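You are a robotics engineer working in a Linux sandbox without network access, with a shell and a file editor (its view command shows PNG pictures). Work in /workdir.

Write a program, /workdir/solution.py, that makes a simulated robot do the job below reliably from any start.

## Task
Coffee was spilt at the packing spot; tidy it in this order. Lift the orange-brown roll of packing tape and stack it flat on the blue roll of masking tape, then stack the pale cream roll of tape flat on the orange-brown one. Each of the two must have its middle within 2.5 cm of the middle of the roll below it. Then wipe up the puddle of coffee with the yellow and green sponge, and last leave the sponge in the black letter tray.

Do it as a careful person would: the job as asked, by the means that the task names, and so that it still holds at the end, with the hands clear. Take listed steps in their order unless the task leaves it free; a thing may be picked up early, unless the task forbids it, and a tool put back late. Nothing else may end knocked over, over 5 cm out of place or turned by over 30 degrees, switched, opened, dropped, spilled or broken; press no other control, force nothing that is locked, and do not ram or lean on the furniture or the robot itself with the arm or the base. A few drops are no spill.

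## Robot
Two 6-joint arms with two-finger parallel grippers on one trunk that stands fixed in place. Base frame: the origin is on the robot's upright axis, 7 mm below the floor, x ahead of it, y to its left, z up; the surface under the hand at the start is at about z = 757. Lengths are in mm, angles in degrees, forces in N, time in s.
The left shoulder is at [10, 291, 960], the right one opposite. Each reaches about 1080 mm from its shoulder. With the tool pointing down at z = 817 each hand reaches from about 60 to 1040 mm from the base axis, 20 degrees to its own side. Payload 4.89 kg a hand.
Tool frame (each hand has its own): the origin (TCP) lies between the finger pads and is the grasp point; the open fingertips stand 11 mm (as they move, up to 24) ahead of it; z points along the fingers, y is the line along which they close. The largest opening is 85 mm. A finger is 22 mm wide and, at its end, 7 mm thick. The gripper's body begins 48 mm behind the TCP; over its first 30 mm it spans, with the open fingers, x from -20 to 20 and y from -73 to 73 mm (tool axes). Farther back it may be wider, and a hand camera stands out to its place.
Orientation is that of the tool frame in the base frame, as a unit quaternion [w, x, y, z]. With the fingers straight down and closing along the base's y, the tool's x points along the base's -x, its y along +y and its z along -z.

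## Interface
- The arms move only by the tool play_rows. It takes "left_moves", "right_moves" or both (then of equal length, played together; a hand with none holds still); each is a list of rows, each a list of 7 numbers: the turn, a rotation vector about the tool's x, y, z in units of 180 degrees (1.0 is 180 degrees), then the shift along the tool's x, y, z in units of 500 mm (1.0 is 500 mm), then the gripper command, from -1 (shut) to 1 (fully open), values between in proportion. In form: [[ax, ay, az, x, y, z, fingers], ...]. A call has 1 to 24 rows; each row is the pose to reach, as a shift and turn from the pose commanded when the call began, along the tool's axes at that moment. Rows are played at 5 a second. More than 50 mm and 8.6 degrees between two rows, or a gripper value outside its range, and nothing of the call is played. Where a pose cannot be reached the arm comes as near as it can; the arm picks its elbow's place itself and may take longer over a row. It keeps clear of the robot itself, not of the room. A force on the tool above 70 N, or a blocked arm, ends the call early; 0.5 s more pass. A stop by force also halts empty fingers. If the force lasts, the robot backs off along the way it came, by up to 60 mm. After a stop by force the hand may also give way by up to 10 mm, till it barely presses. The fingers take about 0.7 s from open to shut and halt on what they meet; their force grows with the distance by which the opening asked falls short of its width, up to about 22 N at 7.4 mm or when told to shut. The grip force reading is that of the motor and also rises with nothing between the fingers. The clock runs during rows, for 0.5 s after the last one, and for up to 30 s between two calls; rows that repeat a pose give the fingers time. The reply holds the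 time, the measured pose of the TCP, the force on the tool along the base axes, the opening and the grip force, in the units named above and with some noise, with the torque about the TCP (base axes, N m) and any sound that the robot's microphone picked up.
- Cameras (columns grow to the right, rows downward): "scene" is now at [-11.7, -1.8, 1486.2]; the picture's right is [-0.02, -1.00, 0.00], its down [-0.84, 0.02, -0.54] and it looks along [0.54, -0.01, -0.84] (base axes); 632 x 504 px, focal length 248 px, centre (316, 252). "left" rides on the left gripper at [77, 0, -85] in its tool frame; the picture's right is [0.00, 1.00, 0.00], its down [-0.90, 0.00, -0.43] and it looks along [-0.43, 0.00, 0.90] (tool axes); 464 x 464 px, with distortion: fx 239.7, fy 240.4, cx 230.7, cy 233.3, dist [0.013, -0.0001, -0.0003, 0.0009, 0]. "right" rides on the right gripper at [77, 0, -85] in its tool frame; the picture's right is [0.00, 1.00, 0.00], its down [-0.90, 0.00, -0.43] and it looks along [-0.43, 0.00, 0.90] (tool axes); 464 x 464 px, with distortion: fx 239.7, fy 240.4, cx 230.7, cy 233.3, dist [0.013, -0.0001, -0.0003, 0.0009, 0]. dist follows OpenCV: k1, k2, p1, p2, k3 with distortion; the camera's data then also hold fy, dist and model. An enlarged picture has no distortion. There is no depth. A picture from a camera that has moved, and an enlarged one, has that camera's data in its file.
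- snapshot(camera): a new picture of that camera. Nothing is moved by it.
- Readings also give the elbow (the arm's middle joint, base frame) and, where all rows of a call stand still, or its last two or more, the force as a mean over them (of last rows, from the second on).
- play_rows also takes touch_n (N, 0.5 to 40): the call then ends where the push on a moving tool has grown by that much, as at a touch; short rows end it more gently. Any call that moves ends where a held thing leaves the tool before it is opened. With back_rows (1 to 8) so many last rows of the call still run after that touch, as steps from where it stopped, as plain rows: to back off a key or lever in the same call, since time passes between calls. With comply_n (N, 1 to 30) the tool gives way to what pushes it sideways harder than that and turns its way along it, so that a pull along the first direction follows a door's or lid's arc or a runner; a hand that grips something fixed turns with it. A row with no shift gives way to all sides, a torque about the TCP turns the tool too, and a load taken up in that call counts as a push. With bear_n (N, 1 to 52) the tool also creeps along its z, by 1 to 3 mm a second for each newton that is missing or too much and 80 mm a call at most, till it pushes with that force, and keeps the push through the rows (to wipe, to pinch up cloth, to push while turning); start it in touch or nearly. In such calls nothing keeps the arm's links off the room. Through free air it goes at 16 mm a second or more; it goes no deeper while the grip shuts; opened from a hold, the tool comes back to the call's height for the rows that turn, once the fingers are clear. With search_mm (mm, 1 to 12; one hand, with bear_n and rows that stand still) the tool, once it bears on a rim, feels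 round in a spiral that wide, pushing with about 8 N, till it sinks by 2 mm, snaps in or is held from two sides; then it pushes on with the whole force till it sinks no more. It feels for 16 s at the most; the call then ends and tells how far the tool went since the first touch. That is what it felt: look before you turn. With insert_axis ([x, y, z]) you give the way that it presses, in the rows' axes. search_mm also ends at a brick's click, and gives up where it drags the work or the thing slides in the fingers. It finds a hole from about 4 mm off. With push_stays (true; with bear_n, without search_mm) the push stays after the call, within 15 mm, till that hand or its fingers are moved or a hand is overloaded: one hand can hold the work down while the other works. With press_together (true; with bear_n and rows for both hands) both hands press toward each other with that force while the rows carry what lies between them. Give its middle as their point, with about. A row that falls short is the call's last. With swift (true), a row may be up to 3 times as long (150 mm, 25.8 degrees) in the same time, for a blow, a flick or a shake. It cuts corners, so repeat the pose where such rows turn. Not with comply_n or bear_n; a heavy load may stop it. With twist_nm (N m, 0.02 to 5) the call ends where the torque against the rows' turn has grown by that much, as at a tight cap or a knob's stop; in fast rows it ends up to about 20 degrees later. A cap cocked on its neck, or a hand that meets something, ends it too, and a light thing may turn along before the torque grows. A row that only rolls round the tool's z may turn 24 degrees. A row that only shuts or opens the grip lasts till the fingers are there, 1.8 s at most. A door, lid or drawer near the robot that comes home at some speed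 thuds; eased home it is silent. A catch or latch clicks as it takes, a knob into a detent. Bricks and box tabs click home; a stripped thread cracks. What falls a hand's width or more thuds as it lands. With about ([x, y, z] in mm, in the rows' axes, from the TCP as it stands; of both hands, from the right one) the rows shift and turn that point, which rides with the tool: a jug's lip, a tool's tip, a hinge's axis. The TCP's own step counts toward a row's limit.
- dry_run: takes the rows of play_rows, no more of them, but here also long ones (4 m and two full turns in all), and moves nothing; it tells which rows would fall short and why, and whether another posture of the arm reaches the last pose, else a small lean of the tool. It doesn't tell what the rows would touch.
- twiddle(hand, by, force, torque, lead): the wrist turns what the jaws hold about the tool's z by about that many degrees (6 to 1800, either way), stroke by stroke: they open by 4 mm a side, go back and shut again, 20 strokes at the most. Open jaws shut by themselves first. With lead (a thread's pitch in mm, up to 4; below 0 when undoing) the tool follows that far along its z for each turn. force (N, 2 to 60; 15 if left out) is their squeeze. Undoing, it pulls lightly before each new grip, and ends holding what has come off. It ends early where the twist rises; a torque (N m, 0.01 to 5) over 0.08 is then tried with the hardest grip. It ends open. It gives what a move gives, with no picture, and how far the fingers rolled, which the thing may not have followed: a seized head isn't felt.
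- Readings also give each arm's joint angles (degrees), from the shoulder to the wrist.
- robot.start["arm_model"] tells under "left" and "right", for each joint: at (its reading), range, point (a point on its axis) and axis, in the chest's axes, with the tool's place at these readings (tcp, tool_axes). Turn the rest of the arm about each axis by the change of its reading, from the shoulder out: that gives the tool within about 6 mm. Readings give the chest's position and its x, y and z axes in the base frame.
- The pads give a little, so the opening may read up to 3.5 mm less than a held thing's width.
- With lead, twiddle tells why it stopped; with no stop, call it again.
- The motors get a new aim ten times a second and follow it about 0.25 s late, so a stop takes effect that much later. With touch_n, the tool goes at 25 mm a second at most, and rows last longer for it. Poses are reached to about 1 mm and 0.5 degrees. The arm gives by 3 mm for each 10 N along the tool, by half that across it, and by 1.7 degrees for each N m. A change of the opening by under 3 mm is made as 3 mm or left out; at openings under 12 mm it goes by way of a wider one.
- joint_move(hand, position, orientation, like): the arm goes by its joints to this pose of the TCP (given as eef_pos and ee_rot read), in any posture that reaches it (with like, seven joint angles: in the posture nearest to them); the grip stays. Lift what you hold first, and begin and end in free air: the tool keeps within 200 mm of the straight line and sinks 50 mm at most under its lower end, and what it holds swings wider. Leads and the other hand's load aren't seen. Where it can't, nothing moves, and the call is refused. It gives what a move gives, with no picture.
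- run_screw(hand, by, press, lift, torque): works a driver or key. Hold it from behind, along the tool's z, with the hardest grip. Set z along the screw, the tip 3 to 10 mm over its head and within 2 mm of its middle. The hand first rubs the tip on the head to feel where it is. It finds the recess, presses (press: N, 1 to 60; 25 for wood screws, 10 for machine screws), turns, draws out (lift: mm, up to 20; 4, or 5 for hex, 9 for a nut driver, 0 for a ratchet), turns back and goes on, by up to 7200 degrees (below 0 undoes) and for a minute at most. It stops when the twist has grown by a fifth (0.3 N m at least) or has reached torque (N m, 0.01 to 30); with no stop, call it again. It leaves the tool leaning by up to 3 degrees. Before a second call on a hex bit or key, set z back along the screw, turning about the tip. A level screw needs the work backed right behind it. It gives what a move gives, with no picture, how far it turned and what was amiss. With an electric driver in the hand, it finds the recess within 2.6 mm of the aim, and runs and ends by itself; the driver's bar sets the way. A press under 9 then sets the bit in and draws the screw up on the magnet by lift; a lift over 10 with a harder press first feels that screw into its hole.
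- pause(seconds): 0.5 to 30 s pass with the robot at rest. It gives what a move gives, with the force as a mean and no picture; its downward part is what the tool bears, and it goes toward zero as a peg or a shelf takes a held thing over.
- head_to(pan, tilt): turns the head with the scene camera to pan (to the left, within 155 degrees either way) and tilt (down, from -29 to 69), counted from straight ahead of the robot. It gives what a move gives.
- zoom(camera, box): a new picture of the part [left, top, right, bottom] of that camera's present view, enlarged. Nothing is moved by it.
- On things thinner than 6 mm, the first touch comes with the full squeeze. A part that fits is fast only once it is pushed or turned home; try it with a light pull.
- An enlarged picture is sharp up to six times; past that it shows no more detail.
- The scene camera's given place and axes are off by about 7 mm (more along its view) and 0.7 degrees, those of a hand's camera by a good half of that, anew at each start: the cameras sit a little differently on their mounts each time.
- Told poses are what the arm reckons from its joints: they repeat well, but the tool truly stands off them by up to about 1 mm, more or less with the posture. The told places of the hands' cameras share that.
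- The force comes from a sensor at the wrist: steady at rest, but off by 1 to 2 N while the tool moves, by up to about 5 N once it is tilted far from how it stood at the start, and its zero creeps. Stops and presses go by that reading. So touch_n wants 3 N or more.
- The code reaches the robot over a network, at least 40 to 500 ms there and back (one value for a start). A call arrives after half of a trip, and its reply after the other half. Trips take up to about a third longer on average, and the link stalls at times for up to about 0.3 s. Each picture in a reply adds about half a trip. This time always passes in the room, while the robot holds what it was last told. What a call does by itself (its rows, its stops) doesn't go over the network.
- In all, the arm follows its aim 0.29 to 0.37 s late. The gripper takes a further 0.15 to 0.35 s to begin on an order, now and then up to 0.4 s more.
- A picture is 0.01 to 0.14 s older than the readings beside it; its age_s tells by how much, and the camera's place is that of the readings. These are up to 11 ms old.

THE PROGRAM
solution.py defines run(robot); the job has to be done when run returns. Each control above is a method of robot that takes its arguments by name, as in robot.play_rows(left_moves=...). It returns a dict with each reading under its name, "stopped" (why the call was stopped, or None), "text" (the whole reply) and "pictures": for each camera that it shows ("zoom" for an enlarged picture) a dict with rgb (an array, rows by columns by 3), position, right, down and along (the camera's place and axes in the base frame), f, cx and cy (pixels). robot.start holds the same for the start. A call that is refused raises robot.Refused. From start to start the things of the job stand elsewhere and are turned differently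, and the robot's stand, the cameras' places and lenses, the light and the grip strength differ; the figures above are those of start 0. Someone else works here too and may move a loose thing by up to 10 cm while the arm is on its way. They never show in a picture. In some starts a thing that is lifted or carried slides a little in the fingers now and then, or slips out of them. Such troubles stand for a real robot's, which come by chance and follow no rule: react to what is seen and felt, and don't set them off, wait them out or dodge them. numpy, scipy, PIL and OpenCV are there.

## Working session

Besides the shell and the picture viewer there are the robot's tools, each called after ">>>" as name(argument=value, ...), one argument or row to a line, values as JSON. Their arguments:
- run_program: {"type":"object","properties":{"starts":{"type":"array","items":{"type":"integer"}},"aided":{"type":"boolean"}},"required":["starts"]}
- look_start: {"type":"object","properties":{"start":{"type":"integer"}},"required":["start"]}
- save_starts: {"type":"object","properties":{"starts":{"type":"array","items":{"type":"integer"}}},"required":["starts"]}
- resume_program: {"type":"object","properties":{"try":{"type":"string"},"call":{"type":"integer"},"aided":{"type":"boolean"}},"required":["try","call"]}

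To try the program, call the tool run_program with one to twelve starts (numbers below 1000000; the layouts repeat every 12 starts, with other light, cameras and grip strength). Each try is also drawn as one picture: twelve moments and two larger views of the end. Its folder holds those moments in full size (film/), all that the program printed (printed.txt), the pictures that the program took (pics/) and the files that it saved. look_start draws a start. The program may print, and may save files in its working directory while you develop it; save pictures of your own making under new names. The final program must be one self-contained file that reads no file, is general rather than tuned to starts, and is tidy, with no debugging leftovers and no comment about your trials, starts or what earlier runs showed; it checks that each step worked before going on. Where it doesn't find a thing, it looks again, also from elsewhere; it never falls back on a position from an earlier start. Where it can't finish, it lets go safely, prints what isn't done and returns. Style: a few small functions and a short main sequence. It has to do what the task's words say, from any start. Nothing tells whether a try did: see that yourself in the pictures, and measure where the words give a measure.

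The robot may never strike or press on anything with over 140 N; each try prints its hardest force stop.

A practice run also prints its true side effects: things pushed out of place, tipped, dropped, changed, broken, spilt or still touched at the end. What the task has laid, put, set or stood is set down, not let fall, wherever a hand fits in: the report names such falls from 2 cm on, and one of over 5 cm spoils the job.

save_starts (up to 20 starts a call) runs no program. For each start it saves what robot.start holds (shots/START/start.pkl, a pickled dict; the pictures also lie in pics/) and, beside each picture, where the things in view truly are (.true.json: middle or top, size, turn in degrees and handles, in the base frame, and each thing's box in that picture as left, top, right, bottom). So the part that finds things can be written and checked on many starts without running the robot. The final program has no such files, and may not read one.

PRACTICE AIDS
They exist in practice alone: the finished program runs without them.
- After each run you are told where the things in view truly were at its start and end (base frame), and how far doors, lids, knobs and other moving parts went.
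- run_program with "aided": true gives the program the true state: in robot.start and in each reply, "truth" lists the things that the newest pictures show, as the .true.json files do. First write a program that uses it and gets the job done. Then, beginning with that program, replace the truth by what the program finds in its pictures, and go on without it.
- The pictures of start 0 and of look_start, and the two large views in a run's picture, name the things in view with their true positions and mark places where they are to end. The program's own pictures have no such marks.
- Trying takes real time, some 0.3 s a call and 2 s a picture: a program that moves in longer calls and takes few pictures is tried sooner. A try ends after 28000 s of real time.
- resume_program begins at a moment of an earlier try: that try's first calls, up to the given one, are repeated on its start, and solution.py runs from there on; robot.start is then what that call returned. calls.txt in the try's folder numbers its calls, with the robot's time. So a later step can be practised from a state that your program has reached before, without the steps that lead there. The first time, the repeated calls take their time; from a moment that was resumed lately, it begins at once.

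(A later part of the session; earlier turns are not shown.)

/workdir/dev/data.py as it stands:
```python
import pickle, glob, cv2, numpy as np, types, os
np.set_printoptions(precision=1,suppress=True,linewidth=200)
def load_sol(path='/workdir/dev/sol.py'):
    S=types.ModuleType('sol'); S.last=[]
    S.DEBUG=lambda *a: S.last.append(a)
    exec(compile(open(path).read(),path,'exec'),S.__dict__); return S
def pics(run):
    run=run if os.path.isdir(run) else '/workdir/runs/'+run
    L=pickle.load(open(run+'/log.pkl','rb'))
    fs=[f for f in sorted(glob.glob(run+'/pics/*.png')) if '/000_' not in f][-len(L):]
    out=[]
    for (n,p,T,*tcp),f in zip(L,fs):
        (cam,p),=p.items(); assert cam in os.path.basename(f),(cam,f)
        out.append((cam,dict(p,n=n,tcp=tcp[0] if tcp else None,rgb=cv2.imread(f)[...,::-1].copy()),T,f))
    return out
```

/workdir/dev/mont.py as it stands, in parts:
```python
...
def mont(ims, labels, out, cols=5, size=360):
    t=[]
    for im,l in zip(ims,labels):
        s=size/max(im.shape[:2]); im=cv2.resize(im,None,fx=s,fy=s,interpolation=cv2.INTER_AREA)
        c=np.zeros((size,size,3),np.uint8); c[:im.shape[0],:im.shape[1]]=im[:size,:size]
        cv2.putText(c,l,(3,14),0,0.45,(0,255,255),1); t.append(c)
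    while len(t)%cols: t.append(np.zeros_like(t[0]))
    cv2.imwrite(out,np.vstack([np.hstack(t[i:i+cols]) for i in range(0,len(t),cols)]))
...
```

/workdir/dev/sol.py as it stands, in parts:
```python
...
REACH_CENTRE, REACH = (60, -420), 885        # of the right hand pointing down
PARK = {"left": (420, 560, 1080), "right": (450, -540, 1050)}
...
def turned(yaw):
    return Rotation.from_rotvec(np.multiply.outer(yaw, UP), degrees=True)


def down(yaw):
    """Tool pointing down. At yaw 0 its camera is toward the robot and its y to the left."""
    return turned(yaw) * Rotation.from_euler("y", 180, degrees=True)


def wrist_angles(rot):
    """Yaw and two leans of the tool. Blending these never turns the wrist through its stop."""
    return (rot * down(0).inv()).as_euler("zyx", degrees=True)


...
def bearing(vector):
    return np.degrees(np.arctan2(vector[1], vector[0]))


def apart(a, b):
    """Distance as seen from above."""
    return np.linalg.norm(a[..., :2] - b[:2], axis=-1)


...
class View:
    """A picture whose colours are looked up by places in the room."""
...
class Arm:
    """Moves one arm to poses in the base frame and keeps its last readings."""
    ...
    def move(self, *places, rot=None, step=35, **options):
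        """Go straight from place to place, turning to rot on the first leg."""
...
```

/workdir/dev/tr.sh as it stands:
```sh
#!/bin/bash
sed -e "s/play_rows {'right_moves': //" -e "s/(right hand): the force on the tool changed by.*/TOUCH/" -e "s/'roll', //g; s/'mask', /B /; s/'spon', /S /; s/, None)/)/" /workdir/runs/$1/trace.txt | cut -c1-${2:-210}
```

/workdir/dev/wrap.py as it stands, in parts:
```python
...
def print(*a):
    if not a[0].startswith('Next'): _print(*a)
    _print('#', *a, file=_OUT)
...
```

>>> run_program(
  starts=[15,22,23,24,25,26,28,29,30,31,32,33],
  aided=true,
)

```text
start 15: the program ran to its end; ended at 218 s after 94 calls; force stops 0; side effects: none; picture: runs/008_start15/film.png
truly, at the start (base frame, mm): roll of packing tape middle [495.0, -90.0, 772.0], turned 47.0 degrees; masking tape middle [703.0, 77.0, 760.0], turned -176.0 degrees; roll of packing tape middle [519.0, 55.0, 772.0], turned 175.0 degrees; sponge middle [538.0, -258.0, 764.0]; docket tray middle [541.0, 402.0, 780.0], turned -176.0 degrees; docket middle [597.0, -396.0, 748.0], turned -85.0 degrees; rubber stamp middle [807.0, -394.0, 786.0], turned -89.0 degrees; docket middle [599.0, -556.0, 748.0], turned -92.0 degrees; 13 by 6 by 4 cm bundled parcel middle [744.0, 414.0, 770.0], turned -61.0 degrees; 10 by 8 by 4 cm soft parcel middle [820.0, 263.0, 766.0], turned -54.0 degrees; ink pad middle [838.0, -524.0, 756.0], turned -89.0 degrees
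truly, at the end (base frame, mm): roll of packing tape middle [702.0, 77.0, 797.0], turned 6.0 degrees; masking tape middle [703.0, 77.0, 760.0], turned -176.0 degrees; roll of packing tape middle [702.0, 77.0, 845.0], turned 112.0 degrees; sponge middle [511.0, 340.0, 768.0]; docket tray middle [541.0, 402.0, 780.0], turned -176.0 degrees; docket middle [599.0, -556.0, 748.0], turned -92.0 degrees; marker pen middle [571.0, -707.0, 757.0], turned -14.0 degrees; docket middle [597.0, -396.0, 748.0], turned -85.0 degrees; marker pen middle [581.0, -766.0, 757.0], turned 7.0 degrees; stapler arm middle [634.0, -846.0, 789.0], turned to -0.0 degrees (shut 0.0, open 9.0)
truly, parts that move: stapler arm turns from 0 (shut) to 9 (open) degrees: -0 at the start, -0 to -0 on the way, -0 at the end; top drawer slides from 0 (shut) to 315 (open) mm: 0 at the start, 0 to 0 on the way, 0 at the end
All done.
cpu 5

start 22: the program ran to its end; ended at 211 s after 94 calls; force stops 0; side effects: none; picture: runs/008_start22/film.png
truly, at the start (base frame, mm): roll of packing tape middle [581.0, -136.0, 778.0], turned 173.0 degrees; masking tape middle [871.0, -84.0, 767.0], turned -165.0 degrees; roll of packing tape middle [562.0, 18.0, 778.0], turned 97.0 degrees; sponge middle [807.0, -355.0, 771.0]; docket tray middle [580.0, 367.0, 787.0], turned -172.0 degrees; docket middle [695.0, -408.0, 754.0], turned -81.0 degrees; 10 by 8 by 4 cm soft parcel middle [871.0, 266.0, 772.0], turned -50.0 degrees; 9 by 9 by 4 cm bundled parcel middle [926.0, 188.0, 780.0], turned -8.0 degrees; 13 by 6 by 4 cm bundled parcel middle [786.0, 411.0, 776.0], turned -57.0 degrees; docket middle [707.0, -567.0, 754.0], turned -88.0 degrees; 10 by 6 by 3 cm soft parcel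 middle [957.0, 90.0, 768.0], turned -20.0 degrees; rubber stamp middle [904.0, -391.0, 792.0], turned -85.0 degrees; 9 by 7 by 4 cm soft parcel middle [947.0, 335.0, 788.0], turned -18.0 degrees; 15 by 10 by 3 cm soft parcel middle [970.0, 263.0, 769.0], turned -75.0 degrees; 11 by 7 by 5 cm bundled parcel middle [843.0, 482.0, 783.0], turned -139.0 degrees; 11 by 7 by 3 cm soft parcel middle [889.0, 447.0, 767.0], turned -128.0 degrees
truly, at the end (base frame, mm): roll of packing tape middle [871.0, -84.0, 803.0], turned 141.0 degrees; masking tape middle [871.0, -84.0, 767.0], turned -165.0 degrees; roll of packing tape middle [871.0, -85.0, 851.0], turned 53.0 degrees; sponge middle [555.0, 308.0, 775.0]; docket tray middle [580.0, 367.0, 787.0], turned -172.0 degrees; docket middle [707.0, -567.0, 754.0], turned -88.0 degrees; docket middle [695.0, -408.0, 754.0], turned -81.0 degrees; marker pen middle [689.0, -719.0, 763.0], turned -10.0 degrees
truly, parts that move: top drawer slides from 0 (shut) to 315 (open) mm: 0 at the start, 0 to 0 on the way, 0 at the end; stapler arm turns from 0 (shut) to 9 (open) degrees: -0 at the start, -0 to -0 on the way, -0 at the end; second drawer slides from 0 (shut) to 315 (open) mm: 0 at the start, 0 to 0 on the way, 0 at the end
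All done.
cpu 5

start 23: the program ran to its end; ended at 222 s after 104 calls; force stops 0; side effects: none; picture: runs/008_start23/film.png
truly, at the start (base frame, mm): roll of packing tape middle [551.0, -156.0, 776.0], turned 93.0 degrees; masking tape middle [716.0, -79.0, 764.0], turned -93.0 degrees; roll of packing tape middle [484.0, -10.0, 776.0], turned 69.0 degrees; sponge middle [602.0, -300.0, 768.0]; docket tray middle [527.0, 273.0, 784.0], turned 4.0 degrees; docket middle [603.0, -444.0, 752.0], turned -82.0 degrees; rubber stamp middle [813.0, -429.0, 790.0], turned -86.0 degrees; docket middle [614.0, -603.0, 752.0], turned -89.0 degrees; 10 by 8 by 4 cm soft parcel middle [786.0, 228.0, 770.0], turned -50.0 degrees; ink pad middle [851.0, -557.0, 760.0], turned -86.0 degrees; 13 by 6 by 4 cm bundled parcel middle [701.0, 374.0, 774.0], turned -58.0 degrees; 9 by 9 by 4 cm bundled parcel middle [840.0, 149.0, 777.0], turned -9.0 degrees; 9 by 7 by 4 cm soft parcel middle [863.0, 296.0, 785.0], turned -19.0 degrees; 10 by 6 by 3 cm soft parcel middle [870.0, 52.0, 766.0], turned -20.0 degrees; 15 by 10 by 3 cm soft parcel middle [885.0, 224.0, 767.0], turned -76.0 degrees; 11 by 7 by 5 cm bundled parcel middle [759.0, 445.0, 780.0], turned -139.0 degrees
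truly, at the end (base frame, mm): roll of packing tape middle [716.0, -78.0, 801.0], turned 66.0 degrees; masking tape middle [716.0, -79.0, 764.0], turned -93.0 degrees; roll of packing tape middle [716.0, -78.0, 849.0], turned -7.0 degrees; sponge middle [530.0, 283.0, 772.0]; docket tray middle [527.0, 273.0, 784.0], turned 4.0 degrees; docket middle [614.0, -603.0, 752.0], turned -89.0 degrees; docket middle [603.0, -444.0, 752.0], turned -82.0 degrees; marker pen middle [595.0, -755.0, 761.0], turned -11.0 degrees; marker pen middle [609.0, -814.0, 761.0], turned 10.0 degrees; 10 by 3 by 7 cm boxed parcel middle [732.0, 505.0, 784.0], turned -156.0 degrees
truly, parts that move: top drawer slides from 0 (shut) to 315 (open) mm: 0 at the start, 0 to 0 on the way, 0 at the end
Setback: the orange-brown roll is no longer where it was
All done.
cpu 6

start 24: the program ran to its end; ended at 193 s after 103 calls; force stops 0; side effects: none; picture: runs/008_start24/film.png
truly, at the start (base frame, mm): roll of packing tape middle [540.0, -152.0, 769.0], turned -101.0 degrees; masking tape middle [785.0, -135.0, 758.0], turned 45.0 degrees; roll of packing tape middle [576.0, -8.0, 769.0], turned 69.0 degrees; sponge middle [514.0, -373.0, 762.0]; docket tray middle [638.0, 267.0, 778.0], turned -3.0 degrees; docket middle [626.0, -454.0, 746.0], turned -89.0 degrees; docket middle [617.0, -613.0, 746.0], turned -96.0 degrees; rubber stamp middle [835.0, -464.0, 783.0], turned -93.0 degrees
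truly, at the end (base frame, mm): roll of packing tape middle [784.0, -135.0, 794.0], turned -131.0 degrees; masking tape middle [785.0, -135.0, 758.0], turned 45.0 degrees; roll of packing tape middle [784.0, -135.0, 842.0], turned 25.0 degrees; sponge middle [633.0, 253.0, 766.0]; docket tray middle [638.0, 267.0, 778.0], turned -3.0 degrees; docket middle [617.0, -613.0, 746.0], turned -96.0 degrees; docket middle [626.0, -454.0, 746.0], turned -89.0 degrees; marker pen middle [580.0, -762.0, 754.0], turned -18.0 degrees; marker pen middle [587.0, -822.0, 754.0], turned 3.0 degrees
truly, parts that move: top drawer slides from 0 (shut) to 315 (open) mm: 0 at the start, 0 to 0 on the way, 0 at the end
Setback: the orange-brown roll is no longer where it was
All done.
cpu 6

start 25: the program ran to its end; ended at 264 s after 109 calls; force stops 0; side effects: none; picture: runs/008_start25/film.png
truly, at the start (base frame, mm): roll of packing tape middle [599.0, -113.0, 766.0], turned 166.0 degrees; masking tape middle [821.0, -79.0, 755.0], turned 179.0 degrees; roll of packing tape middle [643.0, 48.0, 766.0], turned 8.0 degrees; sponge middle [755.0, -393.0, 759.0]; docket tray middle [625.0, 332.0, 775.0], turned 1.0 degrees; docket middle [667.0, -387.0, 742.0], turned -85.0 degrees; docket middle [671.0, -547.0, 742.0], turned -92.0 degrees; 10 by 8 by 4 cm soft parcel middle [881.0, 275.0, 760.0], turned -53.0 degrees; rubber stamp middle [877.0, -382.0, 780.0], turned -89.0 degrees; 9 by 9 by 4 cm bundled parcel middle [931.0, 194.0, 768.0], turned -12.0 degrees
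truly, at the end (base frame, mm): roll of packing tape middle [819.0, -77.0, 791.0], turned 136.0 degrees; masking tape middle [821.0, -79.0, 755.0], turned 179.0 degrees; roll of packing tape middle [818.0, -76.0, 839.0], turned -35.0 degrees; sponge middle [591.0, 287.0, 763.0]; docket tray middle [625.0, 332.0, 775.0], turned 1.0 degrees; docket middle [671.0, -547.0, 742.0], turned -92.0 degrees; marker pen middle [644.0, -698.0, 751.0], turned -14.0 degrees; docket middle [667.0, -387.0, 742.0], turned -85.0 degrees; marker pen middle [656.0, -758.0, 751.0], turned 7.0 degrees
truly, parts that move: stapler arm turns from 0 (shut) to 9 (open) degrees: -0 at the start, -0 to -0 on the way, -0 at the end; top drawer slides from 0 (shut) to 315 (open) mm: 0 at the start, 0 to 0 on the way, 0 at the end; second drawer slides from 0 (shut) to 315 (open) mm: 0 at the start, 0 to 0 on the way, 0 at the end
Setback: the table was not felt where it was seen
All done.
cpu 6

start 26: the program ran to its end; ended at 211 s after 93 calls; force stops 0; side effects: none; picture: runs/008_start26/film.png
truly, at the start (base frame, mm): roll of packing tape middle [542.0, -242.0, 782.0], turned -30.0 degrees; masking tape middle [774.0, -109.0, 771.0], turned -136.0 degrees; roll of packing tape middle [518.0, -53.0, 782.0], turned -106.0 degrees; sponge middle [463.0, -380.0, 774.0]; docket tray middle [533.0, 266.0, 791.0], turned 3.0 degrees; docket middle [592.0, -452.0, 758.0], turned -83.0 degrees; docket middle [599.0, -612.0, 758.0], turned -90.0 degrees; rubber stamp middle [802.0, -442.0, 796.0], turned -87.0 degrees; 10 by 8 by 4 cm soft parcel middle [791.0, 215.0, 776.0], turned -52.0 degrees; ink pad middle [837.0, -570.0, 766.0], turned -87.0 degrees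; marker pen middle [576.0, -763.0, 767.0], turned -12.0 degrees; 9 by 9 by 4 cm bundled parcel middle [843.0, 135.0, 784.0], turned -10.0 degrees; 13 by 6 by 4 cm bundled parcel middle [710.0, 364.0, 780.0], turned -59.0 degrees; 10 by 6 by 3 cm soft parcel middle [871.0, 37.0, 772.0], turned -22.0 degrees; marker pen middle [589.0, -822.0, 767.0], turned 9.0 degrees; 9 by 7 by 4 cm soft parcel middle [869.0, 282.0, 791.0], turned -20.0 degrees
truly, at the end (base frame, mm): roll of packing tape middle [772.0, -107.0, 807.0], turned -58.0 degrees; masking tape middle [774.0, -109.0, 771.0], turned -136.0 degrees; roll of packing tape middle [771.0, -107.0, 855.0], turned -135.0 degrees; sponge middle [529.0, 262.0, 778.0]; docket tray middle [533.0, 266.0, 791.0], turned 3.0 degrees; docket middle [599.0, -612.0, 758.0], turned -90.0 degrees; docket middle [592.0, -452.0, 758.0], turned -83.0 degrees; marker pen middle [576.0, -763.0, 767.0], turned -12.0 degrees; marker pen middle [589.0, -822.0, 767.0], turned 9.0 degrees; 10 by 3 by 7 cm boxed parcel middle [743.0, 494.0, 791.0], turned -157.0 degrees
truly, parts that move: top drawer slides from 0 (shut) to 315 (open) mm: 0 at the start, 0 to 0 on the way, 0 at the end
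All done.
cpu 5

start 28: the program ran to its end; ended at 198 s after 94 calls; force stops 0; side effects: none; picture: runs/008_start28/film.png
truly, at the start (base frame, mm): roll of packing tape middle [651.0, -182.0, 773.0], turned 104.0 degrees; masking tape middle [849.0, -136.0, 761.0], turned 108.0 degrees; roll of packing tape middle [668.0, -6.0, 773.0], turned -97.0 degrees; sponge middle [616.0, -324.0, 765.0]; docket tray middle [629.0, 248.0, 781.0], turned 2.0 degrees; 13 by 6 by 4 cm bundled parcel middle [806.0, 344.0, 771.0], turned -60.0 degrees; 10 by 8 by 4 cm soft parcel middle [886.0, 195.0, 767.0], turned -52.0 degrees; docket middle [683.0, -471.0, 749.0], turned -84.0 degrees; 9 by 9 by 4 cm bundled parcel middle [938.0, 115.0, 775.0], turned -11.0 degrees; rubber stamp middle [893.0, -462.0, 787.0], turned -88.0 degrees; 11 by 7 by 5 cm bundled parcel middle [866.0, 413.0, 778.0], turned -141.0 degrees; 9 by 7 by 4 cm soft parcel middle [965.0, 261.0, 782.0], turned -21.0 degrees; 11 by 7 by 3 cm soft parcel middle [911.0, 375.0, 762.0], turned -130.0 degrees; 15 by 10 by 3 cm soft parcel middle [985.0, 188.0, 764.0], turned -78.0 degrees; 10 by 3 by 7 cm boxed parcel middle [841.0, 474.0, 782.0], turned -157.0 degrees; docket middle [690.0, -631.0, 749.0], turned -91.0 degrees
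truly, at the end (base frame, mm): roll of packing tape middle [849.0, -135.0, 798.0], turned 75.0 degrees; masking tape middle [849.0, -136.0, 761.0], turned 108.0 degrees; roll of packing tape middle [849.0, -135.0, 846.0], turned -131.0 degrees; sponge middle [630.0, 251.0, 769.0]; docket tray middle [629.0, 248.0, 782.0], turned 2.0 degrees; docket middle [683.0, -471.0, 749.0], turned -84.0 degrees; docket middle [690.0, -631.0, 749.0], turned -91.0 degrees; marker pen middle [666.0, -782.0, 758.0], turned -13.0 degrees
truly, parts that move: top drawer slides from 0 (shut) to 315 (open) mm: 0 at the start, 0 to 0 on the way, 0 at the end
All done.
cpu 6

start 29: the program ran to its end; ended at 180 s after 93 calls; force stops 0; side effects: none; picture: runs/008_start29/film.png
truly, at the start (base frame, mm): roll of packing tape middle [666.0, -139.0, 780.0], turned 171.0 degrees; masking tape middle [799.0, -73.0, 768.0], turned -79.0 degrees; roll of packing tape middle [543.0, -4.0, 780.0], turned 179.0 degrees; sponge middle [727.0, -280.0, 772.0]; docket tray middle [592.0, 294.0, 788.0], turned 7.0 degrees; docket middle [704.0, -418.0, 756.0], turned -79.0 degrees; docket middle [723.0, -576.0, 756.0], turned -86.0 degrees; rubber stamp middle [912.0, -392.0, 794.0], turned -83.0 degrees; 13 by 6 by 4 cm bundled parcel middle [761.0, 404.0, 778.0], turned -55.0 degrees; 10 by 8 by 4 cm soft parcel middle [853.0, 262.0, 774.0], turned -48.0 degrees
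truly, at the end (base frame, mm): roll of packing tape middle [798.0, -72.0, 805.0], turned 142.0 degrees; masking tape middle [799.0, -73.0, 768.0], turned -79.0 degrees; roll of packing tape middle [798.0, -72.0, 853.0], turned 135.0 degrees; sponge middle [589.0, 285.0, 776.0]; docket tray middle [592.0, 294.0, 788.0], turned 7.0 degrees; docket middle [723.0, -576.0, 756.0], turned -86.0 degrees; docket middle [704.0, -418.0, 756.0], turned -79.0 degrees; marker pen middle [711.0, -729.0, 765.0], turned -8.0 degrees
truly, parts that move: top drawer slides from 0 (shut) to 315 (open) mm: 0 at the start, 0 to 0 on the way, 0 at the end
All done.
cpu 6

start 30: the program ran to its end; ended at 191 s after 94 calls; force stops 0; side effects: none; picture: runs/008_start30/film.png
truly, at the start (base frame, mm): roll of packing tape middle [665.0, -115.0, 778.0], turned 9.0 degrees; masking tape middle [854.0, -73.0, 767.0], turned -144.0 degrees; roll of packing tape middle [589.0, 18.0, 778.0], turned 167.0 degrees; sponge middle [580.0, -301.0, 771.0]; docket tray middle [613.0, 304.0, 787.0], turned 5.0 degrees; docket middle [698.0, -411.0, 755.0], turned -81.0 degrees; 13 by 6 by 4 cm bundled parcel middle [786.0, 408.0, 776.0], turned -57.0 degrees; 10 by 8 by 4 cm soft parcel middle [872.0, 263.0, 772.0], turned -50.0 degrees; docket middle [712.0, -571.0, 755.0], turned -88.0 degrees; 9 by 9 by 4 cm bundled parcel middle [927.0, 185.0, 780.0], turned -8.0 degrees
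truly, at the end (base frame, mm): roll of packing tape middle [853.0, -73.0, 803.0], turned -21.0 degrees; masking tape middle [854.0, -73.0, 767.0], turned -144.0 degrees; roll of packing tape middle [852.0, -72.0, 851.0], turned 108.0 degrees; sponge middle [590.0, 289.0, 775.0]; docket tray middle [613.0, 304.0, 787.0], turned 5.0 degrees; docket middle [712.0, -571.0, 755.0], turned -88.0 degrees; docket middle [698.0, -411.0, 755.0], turned -81.0 degrees; marker pen middle [695.0, -723.0, 764.0], turned -10.0 degrees
truly, parts that move: top drawer slides from 0 (shut) to 315 (open) mm: 0 at the start, 0 to 0 on the way, 0 at the end
All done.
cpu 6

start 31: the program ran to its end; ended at 746 s after 359 calls; force stops 0; side effects: sponge was laid on the spill, not wiped over it; picture: runs/008_start31/film.png
truly, at the start (base frame, mm): roll of packing tape middle [516.0, -99.0, 783.0], turned -13.0 degrees; masking tape middle [767.0, 17.0, 772.0], turned -55.0 degrees; roll of packing tape middle [591.0, 76.0, 783.0], turned 162.0 degrees; sponge middle [656.0, -189.0, 775.0]; docket tray middle [559.0, 350.0, 792.0], turned 5.0 degrees; docket middle [648.0, -365.0, 759.0], turned -81.0 degrees; 10 by 8 by 4 cm soft parcel middle [818.0, 310.0, 777.0], turned -49.0 degrees; 13 by 6 by 4 cm bundled parcel middle [731.0, 455.0, 781.0], turned -57.0 degrees; docket middle [663.0, -524.0, 759.0], turned -88.0 degrees; 9 by 9 by 4 cm bundled parcel middle [874.0, 232.0, 785.0], turned -8.0 degrees; rubber stamp middle [858.0, -346.0, 797.0], turned -85.0 degrees; 9 by 7 by 4 cm soft parcel middle [894.0, 380.0, 792.0], turned -18.0 degrees; 11 by 7 by 5 cm bundled parcel middle [787.0, 526.0, 788.0], turned -138.0 degrees; 15 by 10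 by 3 cm soft parcel middle [917.0, 308.0, 774.0], turned -75.0 degrees; 11 by 7 by 3 cm soft parcel middle [834.0, 491.0, 772.0], turned -128.0 degrees; 10 by 6 by 3 cm soft parcel middle [906.0, 135.0, 773.0], turned -19.0 degrees
truly, at the end (base frame, mm): roll of packing tape middle [515.0, -97.0, 783.0], turned -15.0 degrees; masking tape middle [767.0, 17.0, 772.0], turned -55.0 degrees; roll of packing tape middle [652.0, 47.0, 783.0], turned 164.0 degrees; sponge middle [656.0, -189.0, 775.0]; docket tray middle [559.0, 350.0, 792.0], turned 5.0 degrees; docket middle [648.0, -365.0, 759.0], turned -81.0 degrees; 13 by 6 by 4 cm bundled parcel middle [731.0, 455.0, 781.0], turned -57.0 degrees; 10 by 3 by 7 cm boxed parcel middle [759.0, 586.0, 792.0], turned -155.0 degrees
Setback: the cameras do not agree on the blue roll
Setback: the blue roll has moved
Setback: the blue roll has moved
Setback: the blue roll has moved
Setback: the blue roll has moved
Setback: the blue roll has moved
Setback: the blue roll has moved
Setback: the blue roll has moved
Setback: the cameras do not agree on the blue roll
Setback: the blue roll has moved
Setback: the blue roll has moved
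Setback: the cameras do not agree on the blue roll
Setback: the blue roll has moved
Setback: the blue roll has moved
Setback: the blue roll has moved
Setback: the cameras do not agree on the blue roll
Not done: stack the orange-brown roll on the blue one; stack the cream roll on the orange-brown one; wipe up the coffee; leave the sponge in the tray
cpu 15

start 32: the program ran to its end; ended at 187 s after 92 calls; force stops 0; side effects: none; picture: runs/008_start32/film.png
truly, at the start (base frame, mm): roll of packing tape middle [592.0, -237.0, 775.0], turned -94.0 degrees; masking tape middle [766.0, -217.0, 764.0], turned 67.0 degrees; roll of packing tape middle [505.0, -44.0, 775.0], turned -2.0 degrees; sponge middle [633.0, -401.0, 767.0]; docket tray middle [590.0, 226.0, 784.0], turned 173.0 degrees; docket middle [580.0, -528.0, 751.0], turned -91.0 degrees; 10 by 8 by 4 cm soft parcel middle [861.0, 109.0, 769.0], turned -59.0 degrees; 9 by 9 by 4 cm bundled parcel middle [903.0, 23.0, 777.0], turned -18.0 degrees; 13 by 6 by 4 cm bundled parcel middle [799.0, 266.0, 773.0], turned -66.0 degrees; docket middle [567.0, -687.0, 751.0], turned -98.0 degrees; 10 by 6 by 3 cm soft parcel middle [918.0, -78.0, 765.0], turned -29.0 degrees; rubber stamp middle [789.0, -545.0, 789.0], turned -95.0 degrees; 9 by 7 by 4 cm soft parcel middle [947.0, 165.0, 784.0], turned -27.0 degrees; 15 by 10 by 3 cm soft parcel middle [958.0, 90.0, 766.0], turned -85.0 degrees; 11 by 7 by 5 cm bundled parcel middle [867.0, 327.0, 780.0], turned -148.0 degrees; 11 by 7 by 3 cm soft parcel middle [907.0, 285.0, 764.0], turned -137.0 degrees
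truly, at the end (base frame, mm): roll of packing tape middle [765.0, -216.0, 800.0], turned -124.0 degrees; masking tape middle [766.0, -217.0, 764.0], turned 67.0 degrees; roll of packing tape middle [765.0, -216.0, 848.0], turned -46.0 degrees; sponge middle [599.0, 238.0, 771.0]; docket tray middle [590.0, 226.0, 784.0], turned 173.0 degrees; docket middle [580.0, -528.0, 751.0], turned -91.0 degrees; docket middle [567.0, -687.0, 751.0], turned -98.0 degrees; marker pen middle [526.0, -835.0, 760.0], turned -20.0 degrees; rubber stamp middle [789.0, -545.0, 789.0], turned -95.0 degrees
truly, parts that move: top drawer slides from 0 (shut) to 315 (open) mm: 0 at the start, 0 to 0 on the way, 0 at the end
All done.
cpu 5

start 33: the program ran to its end; ended at 215 s after 105 calls; force stops 0; side effects: none; picture: runs/008_start33/film.png
truly, at the start (base frame, mm): roll of packing tape middle [556.0, -69.0, 777.0], turned 146.0 degrees; masking tape middle [754.0, 76.0, 765.0], turned -175.0 degrees; roll of packing tape middle [552.0, 73.0, 777.0], turned -86.0 degrees; sponge middle [671.0, -223.0, 769.0]; docket tray middle [588.0, 354.0, 785.0], turned 5.0 degrees; docket middle [671.0, -361.0, 753.0], turned -81.0 degrees; docket middle [684.0, -521.0, 753.0], turned -88.0 degrees; rubber stamp middle [881.0, -344.0, 791.0], turned -85.0 degrees; 10 by 8 by 4 cm soft parcel middle [847.0, 312.0, 771.0], turned -50.0 degrees; 13 by 6 by 4 cm bundled parcel middle [761.0, 458.0, 775.0], turned -57.0 degrees; 9 by 9 by 4 cm bundled parcel middle [902.0, 234.0, 778.0], turned -8.0 degrees; ink pad middle [921.0, -471.0, 761.0], turned -85.0 degrees; marker pen middle [666.0, -673.0, 762.0], turned -10.0 degrees; 10 by 6 by 3 cm soft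 parcel middle [934.0, 137.0, 767.0], turned -20.0 degrees
truly, at the end (base frame, mm): roll of packing tape middle [753.0, 76.0, 802.0], turned 118.0 degrees; masking tape middle [754.0, 76.0, 765.0], turned -175.0 degrees; roll of packing tape middle [752.0, 78.0, 850.0], turned -127.0 degrees; sponge middle [562.0, 308.0, 773.0]; docket tray middle [588.0, 354.0, 785.0], turned 5.0 degrees; docket middle [684.0, -521.0, 753.0], turned -88.0 degrees; marker pen middle [666.0, -673.0, 762.0], turned -10.0 degrees; docket middle [671.0, -361.0, 753.0], turned -81.0 degrees; marker pen middle [681.0, -732.0, 762.0], turned 11.0 degrees
truly, parts that move: top drawer slides from 0 (shut) to 315 (open) mm: 0 at the start, 0 to 0 on the way, 0 at the end
Setback: the cream roll is no longer where it was
All done.
cpu 6
```

```bash
cd /workdir && dev/tr.sh 008_start31 170 | grep -E "find blue|^#|zoom" | head -40; echo; dev/tr.sh 008_start25 170 | sed -n 5,40p
```

```text
5 zoom scene pic 1 [(516, -99, 783, 0), (B 767, 17, 772, 0), (591, 76, 783, 0), (S 656, -189, 775)]
18 zoom scene pic 5 [(516, -99, 783, 0), (B 767, 17, 772, 0), (652, 47, 783, 0), (S 656, -189, 775)]
   find blue ring [771.9   9.7 784.1   0.    0.   -2.5] q=0.83/0.3 f=372 r=(280, 600) err [ 4.9 -7.3 -0.4]
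20 zoom scene pic 6 [(516, -99, 783, 0), (B 767, 17, 772, 0), (652, 47, 783, 0), (S 656, -189, 775)]
   find blue foot [792.9   6.5 784.1   0.    0.    3.3] q=0.19/0.2 f=1108 r=130 err [ 25.9 -10.5  -0.4]
# Next: stack the orange-brown roll on the blue one
21 zoom scene pic 7 [(516, -99, 783, 0), (B 767, 17, 772, 0), (652, 47, 783, 0), (S 656, -189, 775)]
30 zoom scene pic 10 [(816, -56, 864, 0), (B 767, 17, 772, 0), (652, 47, 783, 0), (S 656, -189, 775)]
   find blue foot [791.9   6.5 784.1   0.    0.   -0.2] q=0.19/0.2 f=1108 r=130 err [ 24.9 -10.5  -0.4]
   find blue ring [766.2  17.1 784.1   0.    0.    4.2] q=0.99/0.3 f=240 r=110 err [-0.8  0.1 -0.4]
# Setback: the cameras do not agree on the blue roll
39 zoom scene pic 12 [(514, -98, 783, 0), (B 767, 17, 772, 0), (652, 47, 783, 0), (S 656, -189, 775)]
   find blue foot [792.9   6.5 784.1   0.    0.    1.3] q=0.19/0.2 f=1108 r=130 err [ 25.9 -10.5  -0.4]
# Next: stack the orange-brown roll on the blue one
40 zoom scene pic 13 [(514, -98, 783, 0), (B 767, 17, 772, 0), (652, 47, 783, 0), (S 656, -189, 775)]
49 zoom scene pic 16 [(815, -54, 867, 0), (B 767, 17, 772, 0), (652, 47, 783, 0), (S 656, -189, 775)]
   find blue foot [792.9   6.5 784.1   0.    0.   -2.8] q=0.21/0.2 f=1108 r=130 err [ 25.9 -10.5  -0.4]
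   find blue ring [766.3  17.2 784.1   0.    0.    1.9] q=0.98/0.3 f=240 r=110 err [-0.7  0.2 -0.4]
53 zoom scene pic 18 [(765, 17, 808, 0), (B 767, 17, 772, 0), (652, 47, 783, 0), (S 656, -189, 775)]
   find blue foot [769.1   9.  784.1   0.    0.   -2. ] q=0.17/0.2 f=1108 r=130 err [ 2.1 -8.  -0.4]
# Setback: the blue roll has moved
61 zoom scene pic 19 [(515, -98, 783, 0), (B 767, 17, 772, 0), (652, 47, 783, 0), (S 656, -189, 775)]
   find blue foot [792.9   6.5 784.1   0.    0.    1.4] q=0.19/0.2 f=1108 r=130 err [ 25.9 -10.5  -0.4]
# Next: stack the orange-brown roll on the blue one
62 zoom scene pic 20 [(515, -98, 783, 0), (B 767, 17, 772, 0), (652, 47, 783, 0), (S 656, -189, 775)]
71 zoom scene pic 23 [(815, -55, 867, 1), (B 767, 17, 772, 0), (652, 47, 783, 0), (S 656, -189, 775)]
   find blue foot [793.    6.4 784.1   0.    0.   13.4] q=0.21/0.2 f=1108 r=130 err [ 26.  -10.6  -0.4]
   find blue ring [766.2  17.1 784.1   0.    0.    0.8] q=0.98/0.3 f=240 r=110 err [-0.8  0.1 -0.4]
75 zoom scene pic 25 [(766, 17, 808, 0), (B 767, 17, 772, 0), (652, 47, 783, 0), (S 656, -189, 775)]
   find blue foot [769.5   8.3 784.1   0.    0.   -5.8] q=0.17/0.2 f=1108 r=130 err [ 2.5 -8.7 -0.4]
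# Setback: the blue roll has moved
83 zoom scene pic 26 [(514, -98, 783, 0), (B 767, 17, 772, 0), (652, 47, 783, 0), (S 656, -189, 775)]
   find blue foot [793.    6.5 784.1   0.    0.    1.2] q=0.18/0.2 f=1108 r=130 err [ 26.  -10.5  -0.4]
# Next: stack the orange-brown roll on the blue one
84 zoom scene pic 27 [(514, -98, 783, 0), (B 767, 17, 772, 0), (652, 47, 783, 0), (S 656, -189, 775)]
93 zoom scene pic 30 [(815, -55, 867, 0), (B 767, 17, 772, 0), (652, 47, 783, 0), (S 656, -189, 775)]
   find blue foot [793.    6.5 784.1   0.    0.   -4.4] q=0.21/0.2 f=1108 r=130 err [ 26.  -10.5  -0.4]
   find blue ring [766.2  17.2 784.1   0.    0.   -1. ] q=0.98/0.3 f=240 r=110 err [-0.8  0.2 -0.4]
97 zoom scene pic 32 [(765, 18, 808, 0), (B 767, 17, 772, 0), (652, 47, 783, 0), (S 656, -189, 775)]
   find blue foot [768.1   9.9 784.1   0.    0.   -0.7] q=0.17/0.2 f=1108 r=130 err [ 1.1 -7.1 -0.4]

5 zoom scene pic 1 [(599, -113, 766, 0), (B 821, -79, 755, 0), (643, 48, 766, 0), (S 755, -393, 759)]
   find orange ring [ 571.1 -109.6  805.     0.     0.     1.1] q=0.76/0.3 f=372 r=(280, 600) err [-27.9   3.4  15. ]
6 16} 14.2 [570.0, -179.6, 931.3] w 85.2 g 0.0 F [0.0, -0.6, -1.1] []
7 snapshot right pic 2 [(599, -113, 766, 0), (B 821, -79, 755, 0), (643, 48, 766, 0), (S 755, -393, 759)]
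   find orange ring [ 604.6 -113.   789.4    1.8   -0.9   -5.5] q=0.94/0.45 f=240 r=140 err [ 5.6  0.  -0.6]
8 23} 20.7 [601.7, -54.1, 933.0] w 85.2 g 0.1 F [0.5, -0.3, 0.1] []
9 6} 22.9 [604.7, -43.1, 931.4] w 85.2 g 0.0 F [-0.5, 0.0, -1.1] []
10 snapshot right pic 3 [(599, -113, 766, 0), (B 821, -79, 755, 0), (643, 48, 766, 0), (S 755, -393, 759)]
   find orange ring [ 593.2 -112.3  788.7   -1.1   -0.1    1.4] q=1.07/0.3 f=240 r=40 err [-5.8  0.7 -1.3]
11 23} 29.4 [604.6, -171.4, 931.5] w 85.2 g 0.0 F [0.7, -0.2, -0.1] []
12 6} 31.6 [604.7, -183.0, 932.6] w 85.2 g 0.0 F [-0.1, 0.7, -0.6] []
13 snapshot right pic 4 [(599, -113, 766, 0), (B 821, -79, 755, 0), (643, 48, 766, 0), (S 755, -393, 759)]
   find orange ring [ 604.  -112.1  788.4   -3.2   -3.7    0.4] q=1.09/0.3 f=240 r=40 err [ 5.   0.9 -1.6]
14 12} 35.9 [651.1, -3.9, 824.3] w 0.0 g 30.6 F [0.2, -0.2, -1.2] []
15 23, 'touch_n': 4.5} 38.2 [650.4, -4.0, 814.1] w 0.0 g 30.4 F [0.2, -0.4, -0.2] ["stopped in row 6 TOUCH
# Setback: the table was not felt where it was seen
16 2} 40.2 [650.5, -4.0, 814.1] w 28.1 g 0.0 F [0.1, -0.4, -0.1] []
17 4} 42.1 [650.6, -4.4, 868.7] w 28.1 g 0.0 F [0.4, 0.4, -0.6] []
18 play_rows {'left_moves': 15} 46.1 [650.6, -4.2, 868.5] w 28.1 g 0.1 F [0.6, 0.0, -0.1] []
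19 3} 47.7 [650.8, -4.3, 932.1] w 28.1 g 0.1 F [0.3, 0.4, -0.2] []
20 20} 52.7 [449.7, -539.5, 1049.8] w 28.1 g 0.0 F [0.5, 0.4, -0.1] []
21 zoom scene pic 5 [(599, -113, 766, 0), (B 821, -79, 755, 0), (643, 48, 766, 0), (S 755, -393, 759)]
   find orange ring [ 570.8 -109.7  805.     0.     0.     3.8] q=0.76/0.3 f=372 r=(280, 600) err [-28.2   3.3  15. ]
22 16} 57.7 [572.3, -179.2, 933.7] w 28.1 g 0.0 F [0.0, 0.1, -0.1] []
23 snapshot right pic 6 [(599, -113, 766, 0), (B 821, -79, 755, 0), (643, 48, 766, 0), (S 755, -393, 759)]
   find orange ring [ 604.5 -112.6  788.5   -0.7   -2.1    2.2] q=0.94/0.45 f=240 r=140 err [ 5.5  0.4 -1.5]
24 23} 64.1 [601.7, -53.1, 932.3] w 28.1 g 0.1 F [0.4, -0.8, 0.1] []
25 6} 66.4 [604.9, -43.3, 932.1] w 28.1 g 0.1 F [-0.2, -0.5, -0.5] []
26 snapshot right pic 7 [(599, -113, 766, 0), (B 821, -79, 755, 0), (643, 48, 766, 0), (S 755, -393, 759)]
   find orange ring [ 593.2 -112.1  788.8   -1.3   -1.3    4.2] q=1.08/0.3 f=240 r=40 err [-5.8  0.9 -1.2]
27 23} 72.8 [604.3, -171.5, 932.0] w 28.1 g 0.1 F [-0.3, -0.1, -0.3] []
28 6} 75.1 [604.0, -182.1, 932.0] w 28.1 g 0.0 F [0.2, -0.4, -0.2] []
29 snapshot right pic 8 [(599, -113, 766, 0), (B 821, -79, 755, 0), (643, 48, 766, 0), (S 755, -393, 759)]
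   find orange ring [ 603.9 -112.3  788.5   -2.7   -3.2    6.4] q=1.09/0.3 f=240 r=40 err [ 4.9  0.7 -1.5]
30 12} 79.4 [646.4, -4.6, 824.3] w 0.0 g 30.4 F [-0.1, -0.3, -0.9] []
31 23, 'touch_n': 4.5} 84.8 [647.0, -4.6, 766.2] w 0.0 g 30.3 F [-0.4, -0.3, 0.3] ["stopped in row 22 TOUCH
```

```bash
cd /workdir && cat > /tmp/v.py <<'E'
import sys; sys.path.insert(0,'/workdir/dev')
from data import *; from mont import mont
S=load_sol()
A=pics('008_start31'); B=pics('008_start25')
L=[A[6],A[10],A[18],B[2],B[4]]
ims=[x[1]['rgb'][...,::-1].copy() for x in L]
ims.append(np.uint8(np.dstack([255*S.View(B[2][1]).maps['anything']]*3)))
mont(ims,['31:6','31:10','31:18','25:2','25:4','any'],'/workdir/pics/m.png',3,440)
E
python /tmp/v.py; dev/tr.sh 008_start31 170 | sed -n 14,26p
```

```text
11 23} 26.8 [517.5, -159.0, 932.5] w 85.3 g 0.0 F [-0.2, 0.0, -0.1] []
12 6} 28.9 [517.5, -170.7, 932.5] w 85.3 g 0.1 F [-0.1, 0.4, -0.3] []
13 snapshot right pic 4 [(516, -99, 783, 0), (B 767, 17, 772, 0), (591, 76, 783, 0), (S 656, -189, 775)]
   find orange ring [ 516.9 -101.2  795.2    0.1   -3.4   -0.3] q=1.08/0.3 f=240 r=40 err [  0.9  -2.2 -11.8]
14 11} 32.5 [566.8, 10.0, 830.5] w 0.0 g 31.0 F [0.0, 0.1, 0.3] []
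15 23, 'touch_n': 4.5} 37.0 [567.2, 9.6, 783.1] w 0.0 g 30.6 F [-0.3, -0.1, 0.7] ["stopped in row 19 TOUCH
16 6} 39.1 [567.0, 9.5, 934.0] w 0.0 g 30.7 F [0.1, -0.3, -0.6] []
17 20} 44.0 [449.8, -539.6, 1050.1] w 0.0 g 30.6 F [0.3, -0.2, -0.2] []
18 zoom scene pic 5 [(516, -99, 783, 0), (B 767, 17, 772, 0), (652, 47, 783, 0), (S 656, -189, 775)]
   find blue ring [771.9   9.7 784.1   0.    0.   -2.5] q=0.83/0.3 f=372 r=(280, 600) err [ 4.9 -7.3 -0.4]
19 4} 46.2 [449.9, -539.5, 1050.0] w 0.0 g 31.4 F [0.6, 0.0, 0.2] []
20 zoom scene pic 6 [(516, -99, 783, 0), (B 767, 17, 772, 0), (652, 47, 783, 0), (S 656, -189, 775)]
   find blue foot [792.9   6.5 784.1   0.    0.    3.3] q=0.19/0.2 f=1108 r=130 err [ 25.9 -10.5  -0.4]
```

View /workdir/pics/m.png

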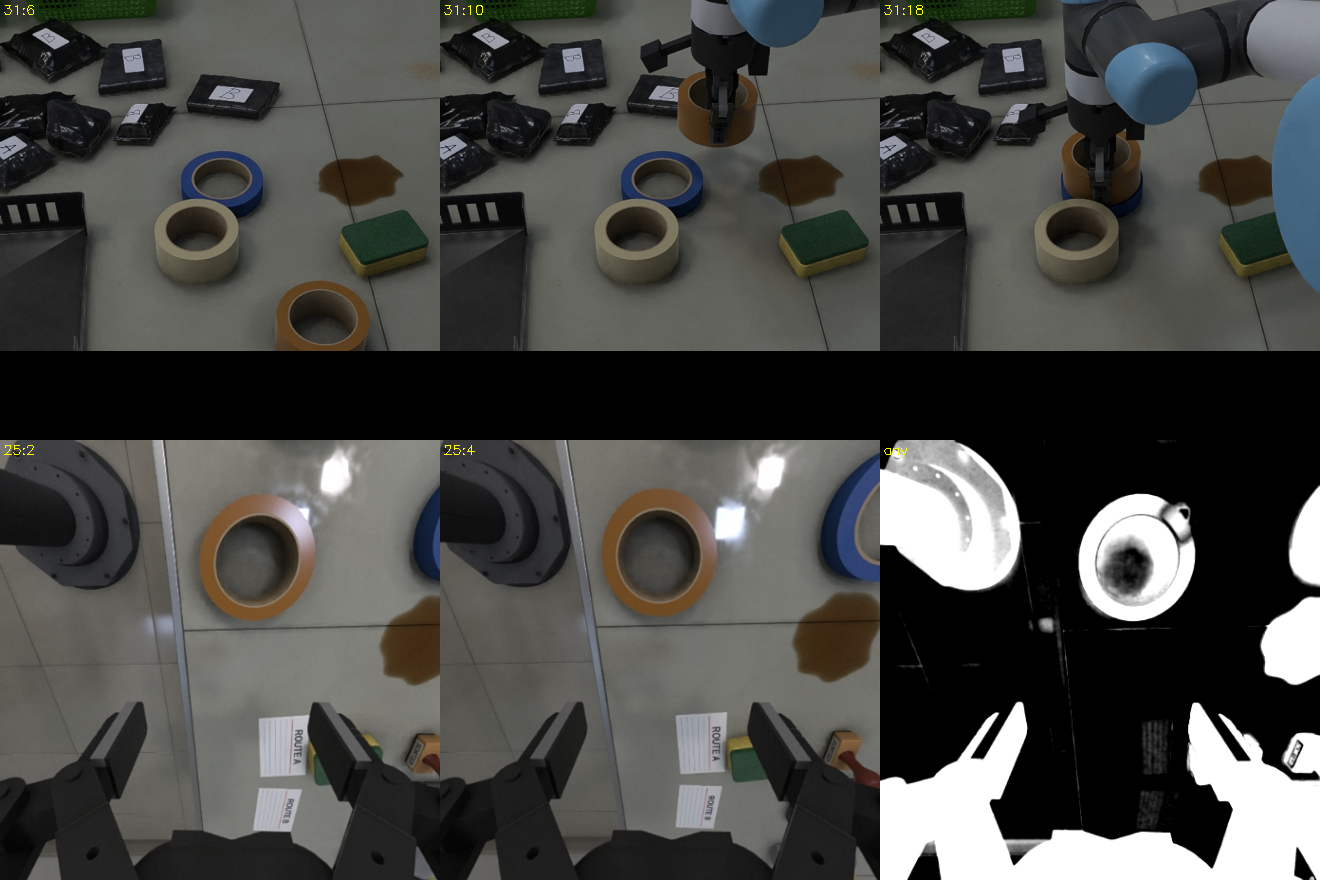

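```bash
cd /workdir && cat > dev/t9.py <<'E'
import json,glob,numpy as np
np.set_printoptions(precision=0,suppress=True,linewidth=220)
for n in range(12):
    T=[]
    for f in glob.glob(f'shots/{n}/pics/*.true.json'):
        j=json.load(open(f)); j=j if isinstance(j,list) else j.get('things',j)
        T+=j
    def get(name): return sorted({(tuple(t['centre'][:2]),t.get('yaw')) for t in T if t['name']==name},key=lambda v:v[0][1])
    st=get('rubber stamp'); d=get('docket')
    if not d: print(n,'no docket'); continue
    (o,yaw)=d[-1]; a=np.radians(yaw+85); R=np.array([[np.cos(a),np.sin(a)],[-np.sin(a),np.cos(a)]])
    w=lambda p: R@(np.array(p)-o)+[650,-420]
    tr=get('docket tray')[0]
    print(n,'yaw',yaw+85,'robot',w((0,0)),'rolls',[w(p) for p,_ in get('roll of packing tape')],'blue',[w(p) for p,_ in get('masking tape')],'sp',[w(p) for p,_ in get('sponge')],'tray',w(tr[0]),tr[1]-yaw-85,'reach',round(np.hypot(tr[0][0]-60,tr[0][1]+420)))
E
python dev/t9.py | sed 's/array//g'
```

```text
0 yaw -4.0 robot [ -6. -12.] rolls [([ 543., -125.]), ([569.,  20.])] blue [([786., -92.])] sp [([ 533., -347.])] tray [611. 299.] 1.0 reach 897
1 yaw 0.0 robot [-17. -33.] rolls [([ 582., -146.]), ([626.,  15.])] blue [([ 804., -112.])] sp [([ 738., -426.])] tray [608. 299.] 1.0 reach 941
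2 yaw 2.0 robot [74. 52.] rolls [([ 607., -208.]), ([590., -19.])] blue [([844., -84.])] sp [([ 524., -344.])] tray [616. 300.] 1.0 reach 833
3 yaw 0.0 robot [ 53. -24.] rolls [([ 548., -114.]), ([572.,  31.])] blue [([756.,  53.])] sp [([ 591., -282.])] tray [594. 378.] -176.0 reach 952
4 yaw 1.0 robot [-26.  63.] rolls [([ 622., -130.]), ([642.,  45.])] blue [([821., -88.])] sp [([ 586., -272.])] tray [608. 300.] 1.0 reach 877
5 yaw 6.0 robot [-6. 69.] rolls [([ 641., -139.]), ([533.,   9.])] blue [([781., -87.])] sp [([ 687., -285.])] tray [613. 300.] 1.0 reach 890
6 yaw 4.0 robot [-18.  40.] rolls [([ 638., -121.]), ([571.,  17.])] blue [([829., -93.])] sp [([ 540., -301.])] tray [615. 300.] 1.0 reach 911
7 yaw 4.0 robot [ 29. -11.] rolls [([ 537., -145.]), ([624.,  23.])] blue [([795., -47.])] sp [([ 670., -245.])] tray [611. 299.] 1.0 reach 918
8 yaw -6.0 robot [18. 44.] rolls [([ 632., -129.]), ([525.,  54.])] blue [([802., -91.])] sp [([ 689., -288.])] tray [581. 331.] 179.0 reach 836
9 yaw 4.0 robot [  6. -13.] rolls [([ 556., -121.]), ([562.,  21.])] blue [([763.,  10.])] sp [([ 660., -282.])] tray [617. 299.] 1.0 reach 937
10 yaw 4.0 robot [-15.  35.] rolls [([ 555., -141.]), ([547.,  14.])] blue [([ 848., -109.])] sp [([ 765., -375.])] tray [589. 361.] -176.0 reach 943
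11 yaw 3.0 robot [71. 55.] rolls [([ 613., -130.]), ([554.,  20.])] blue [([782., -61.])] sp [([ 657., -276.])] tray [612. 300.] 1.0 reach 836
```

```bash
cd /workdir && cat dev/sol.py > solution.py && cat >> solution.py <<'E'


def run(robot):
    np.set_printoptions(precision=1, suppress=True)
    Arm(robot, "left").move(PARK["left"] + np.array([-150, 100, 0]), rot=down(0))
    arm = Arm(robot, "right")
    def t(p, rot):
        try:
            arm.move(np.array(p, float), rot=rot); s = ''
        except Trouble as e:
            s = str(e)
        print(p, round(apart(np.array(p), REACH_CENTRE)), arm.pos, wrist_angles(arm.rot), wrist_angles(rot), s)
    for x in (900, 940, 960, 990):
        t((x, -200, 900), down(90))
    t((600, -200, 950), down(0))
    for y in (300, 340, 370, 400, 440):
        p = np.array((530, y, 890.)); way = p[:2] - REACH_CENTRE
        lean = np.clip((np.linalg.norm(way) - REACH) / 4, 0, 25)
        t(p, Rotation.from_rotvec(turned(bearing(way)).apply([0, -lean, 0]), degrees=True) * down(0))
    raise SystemExit
E
```

```text
(no output)
```

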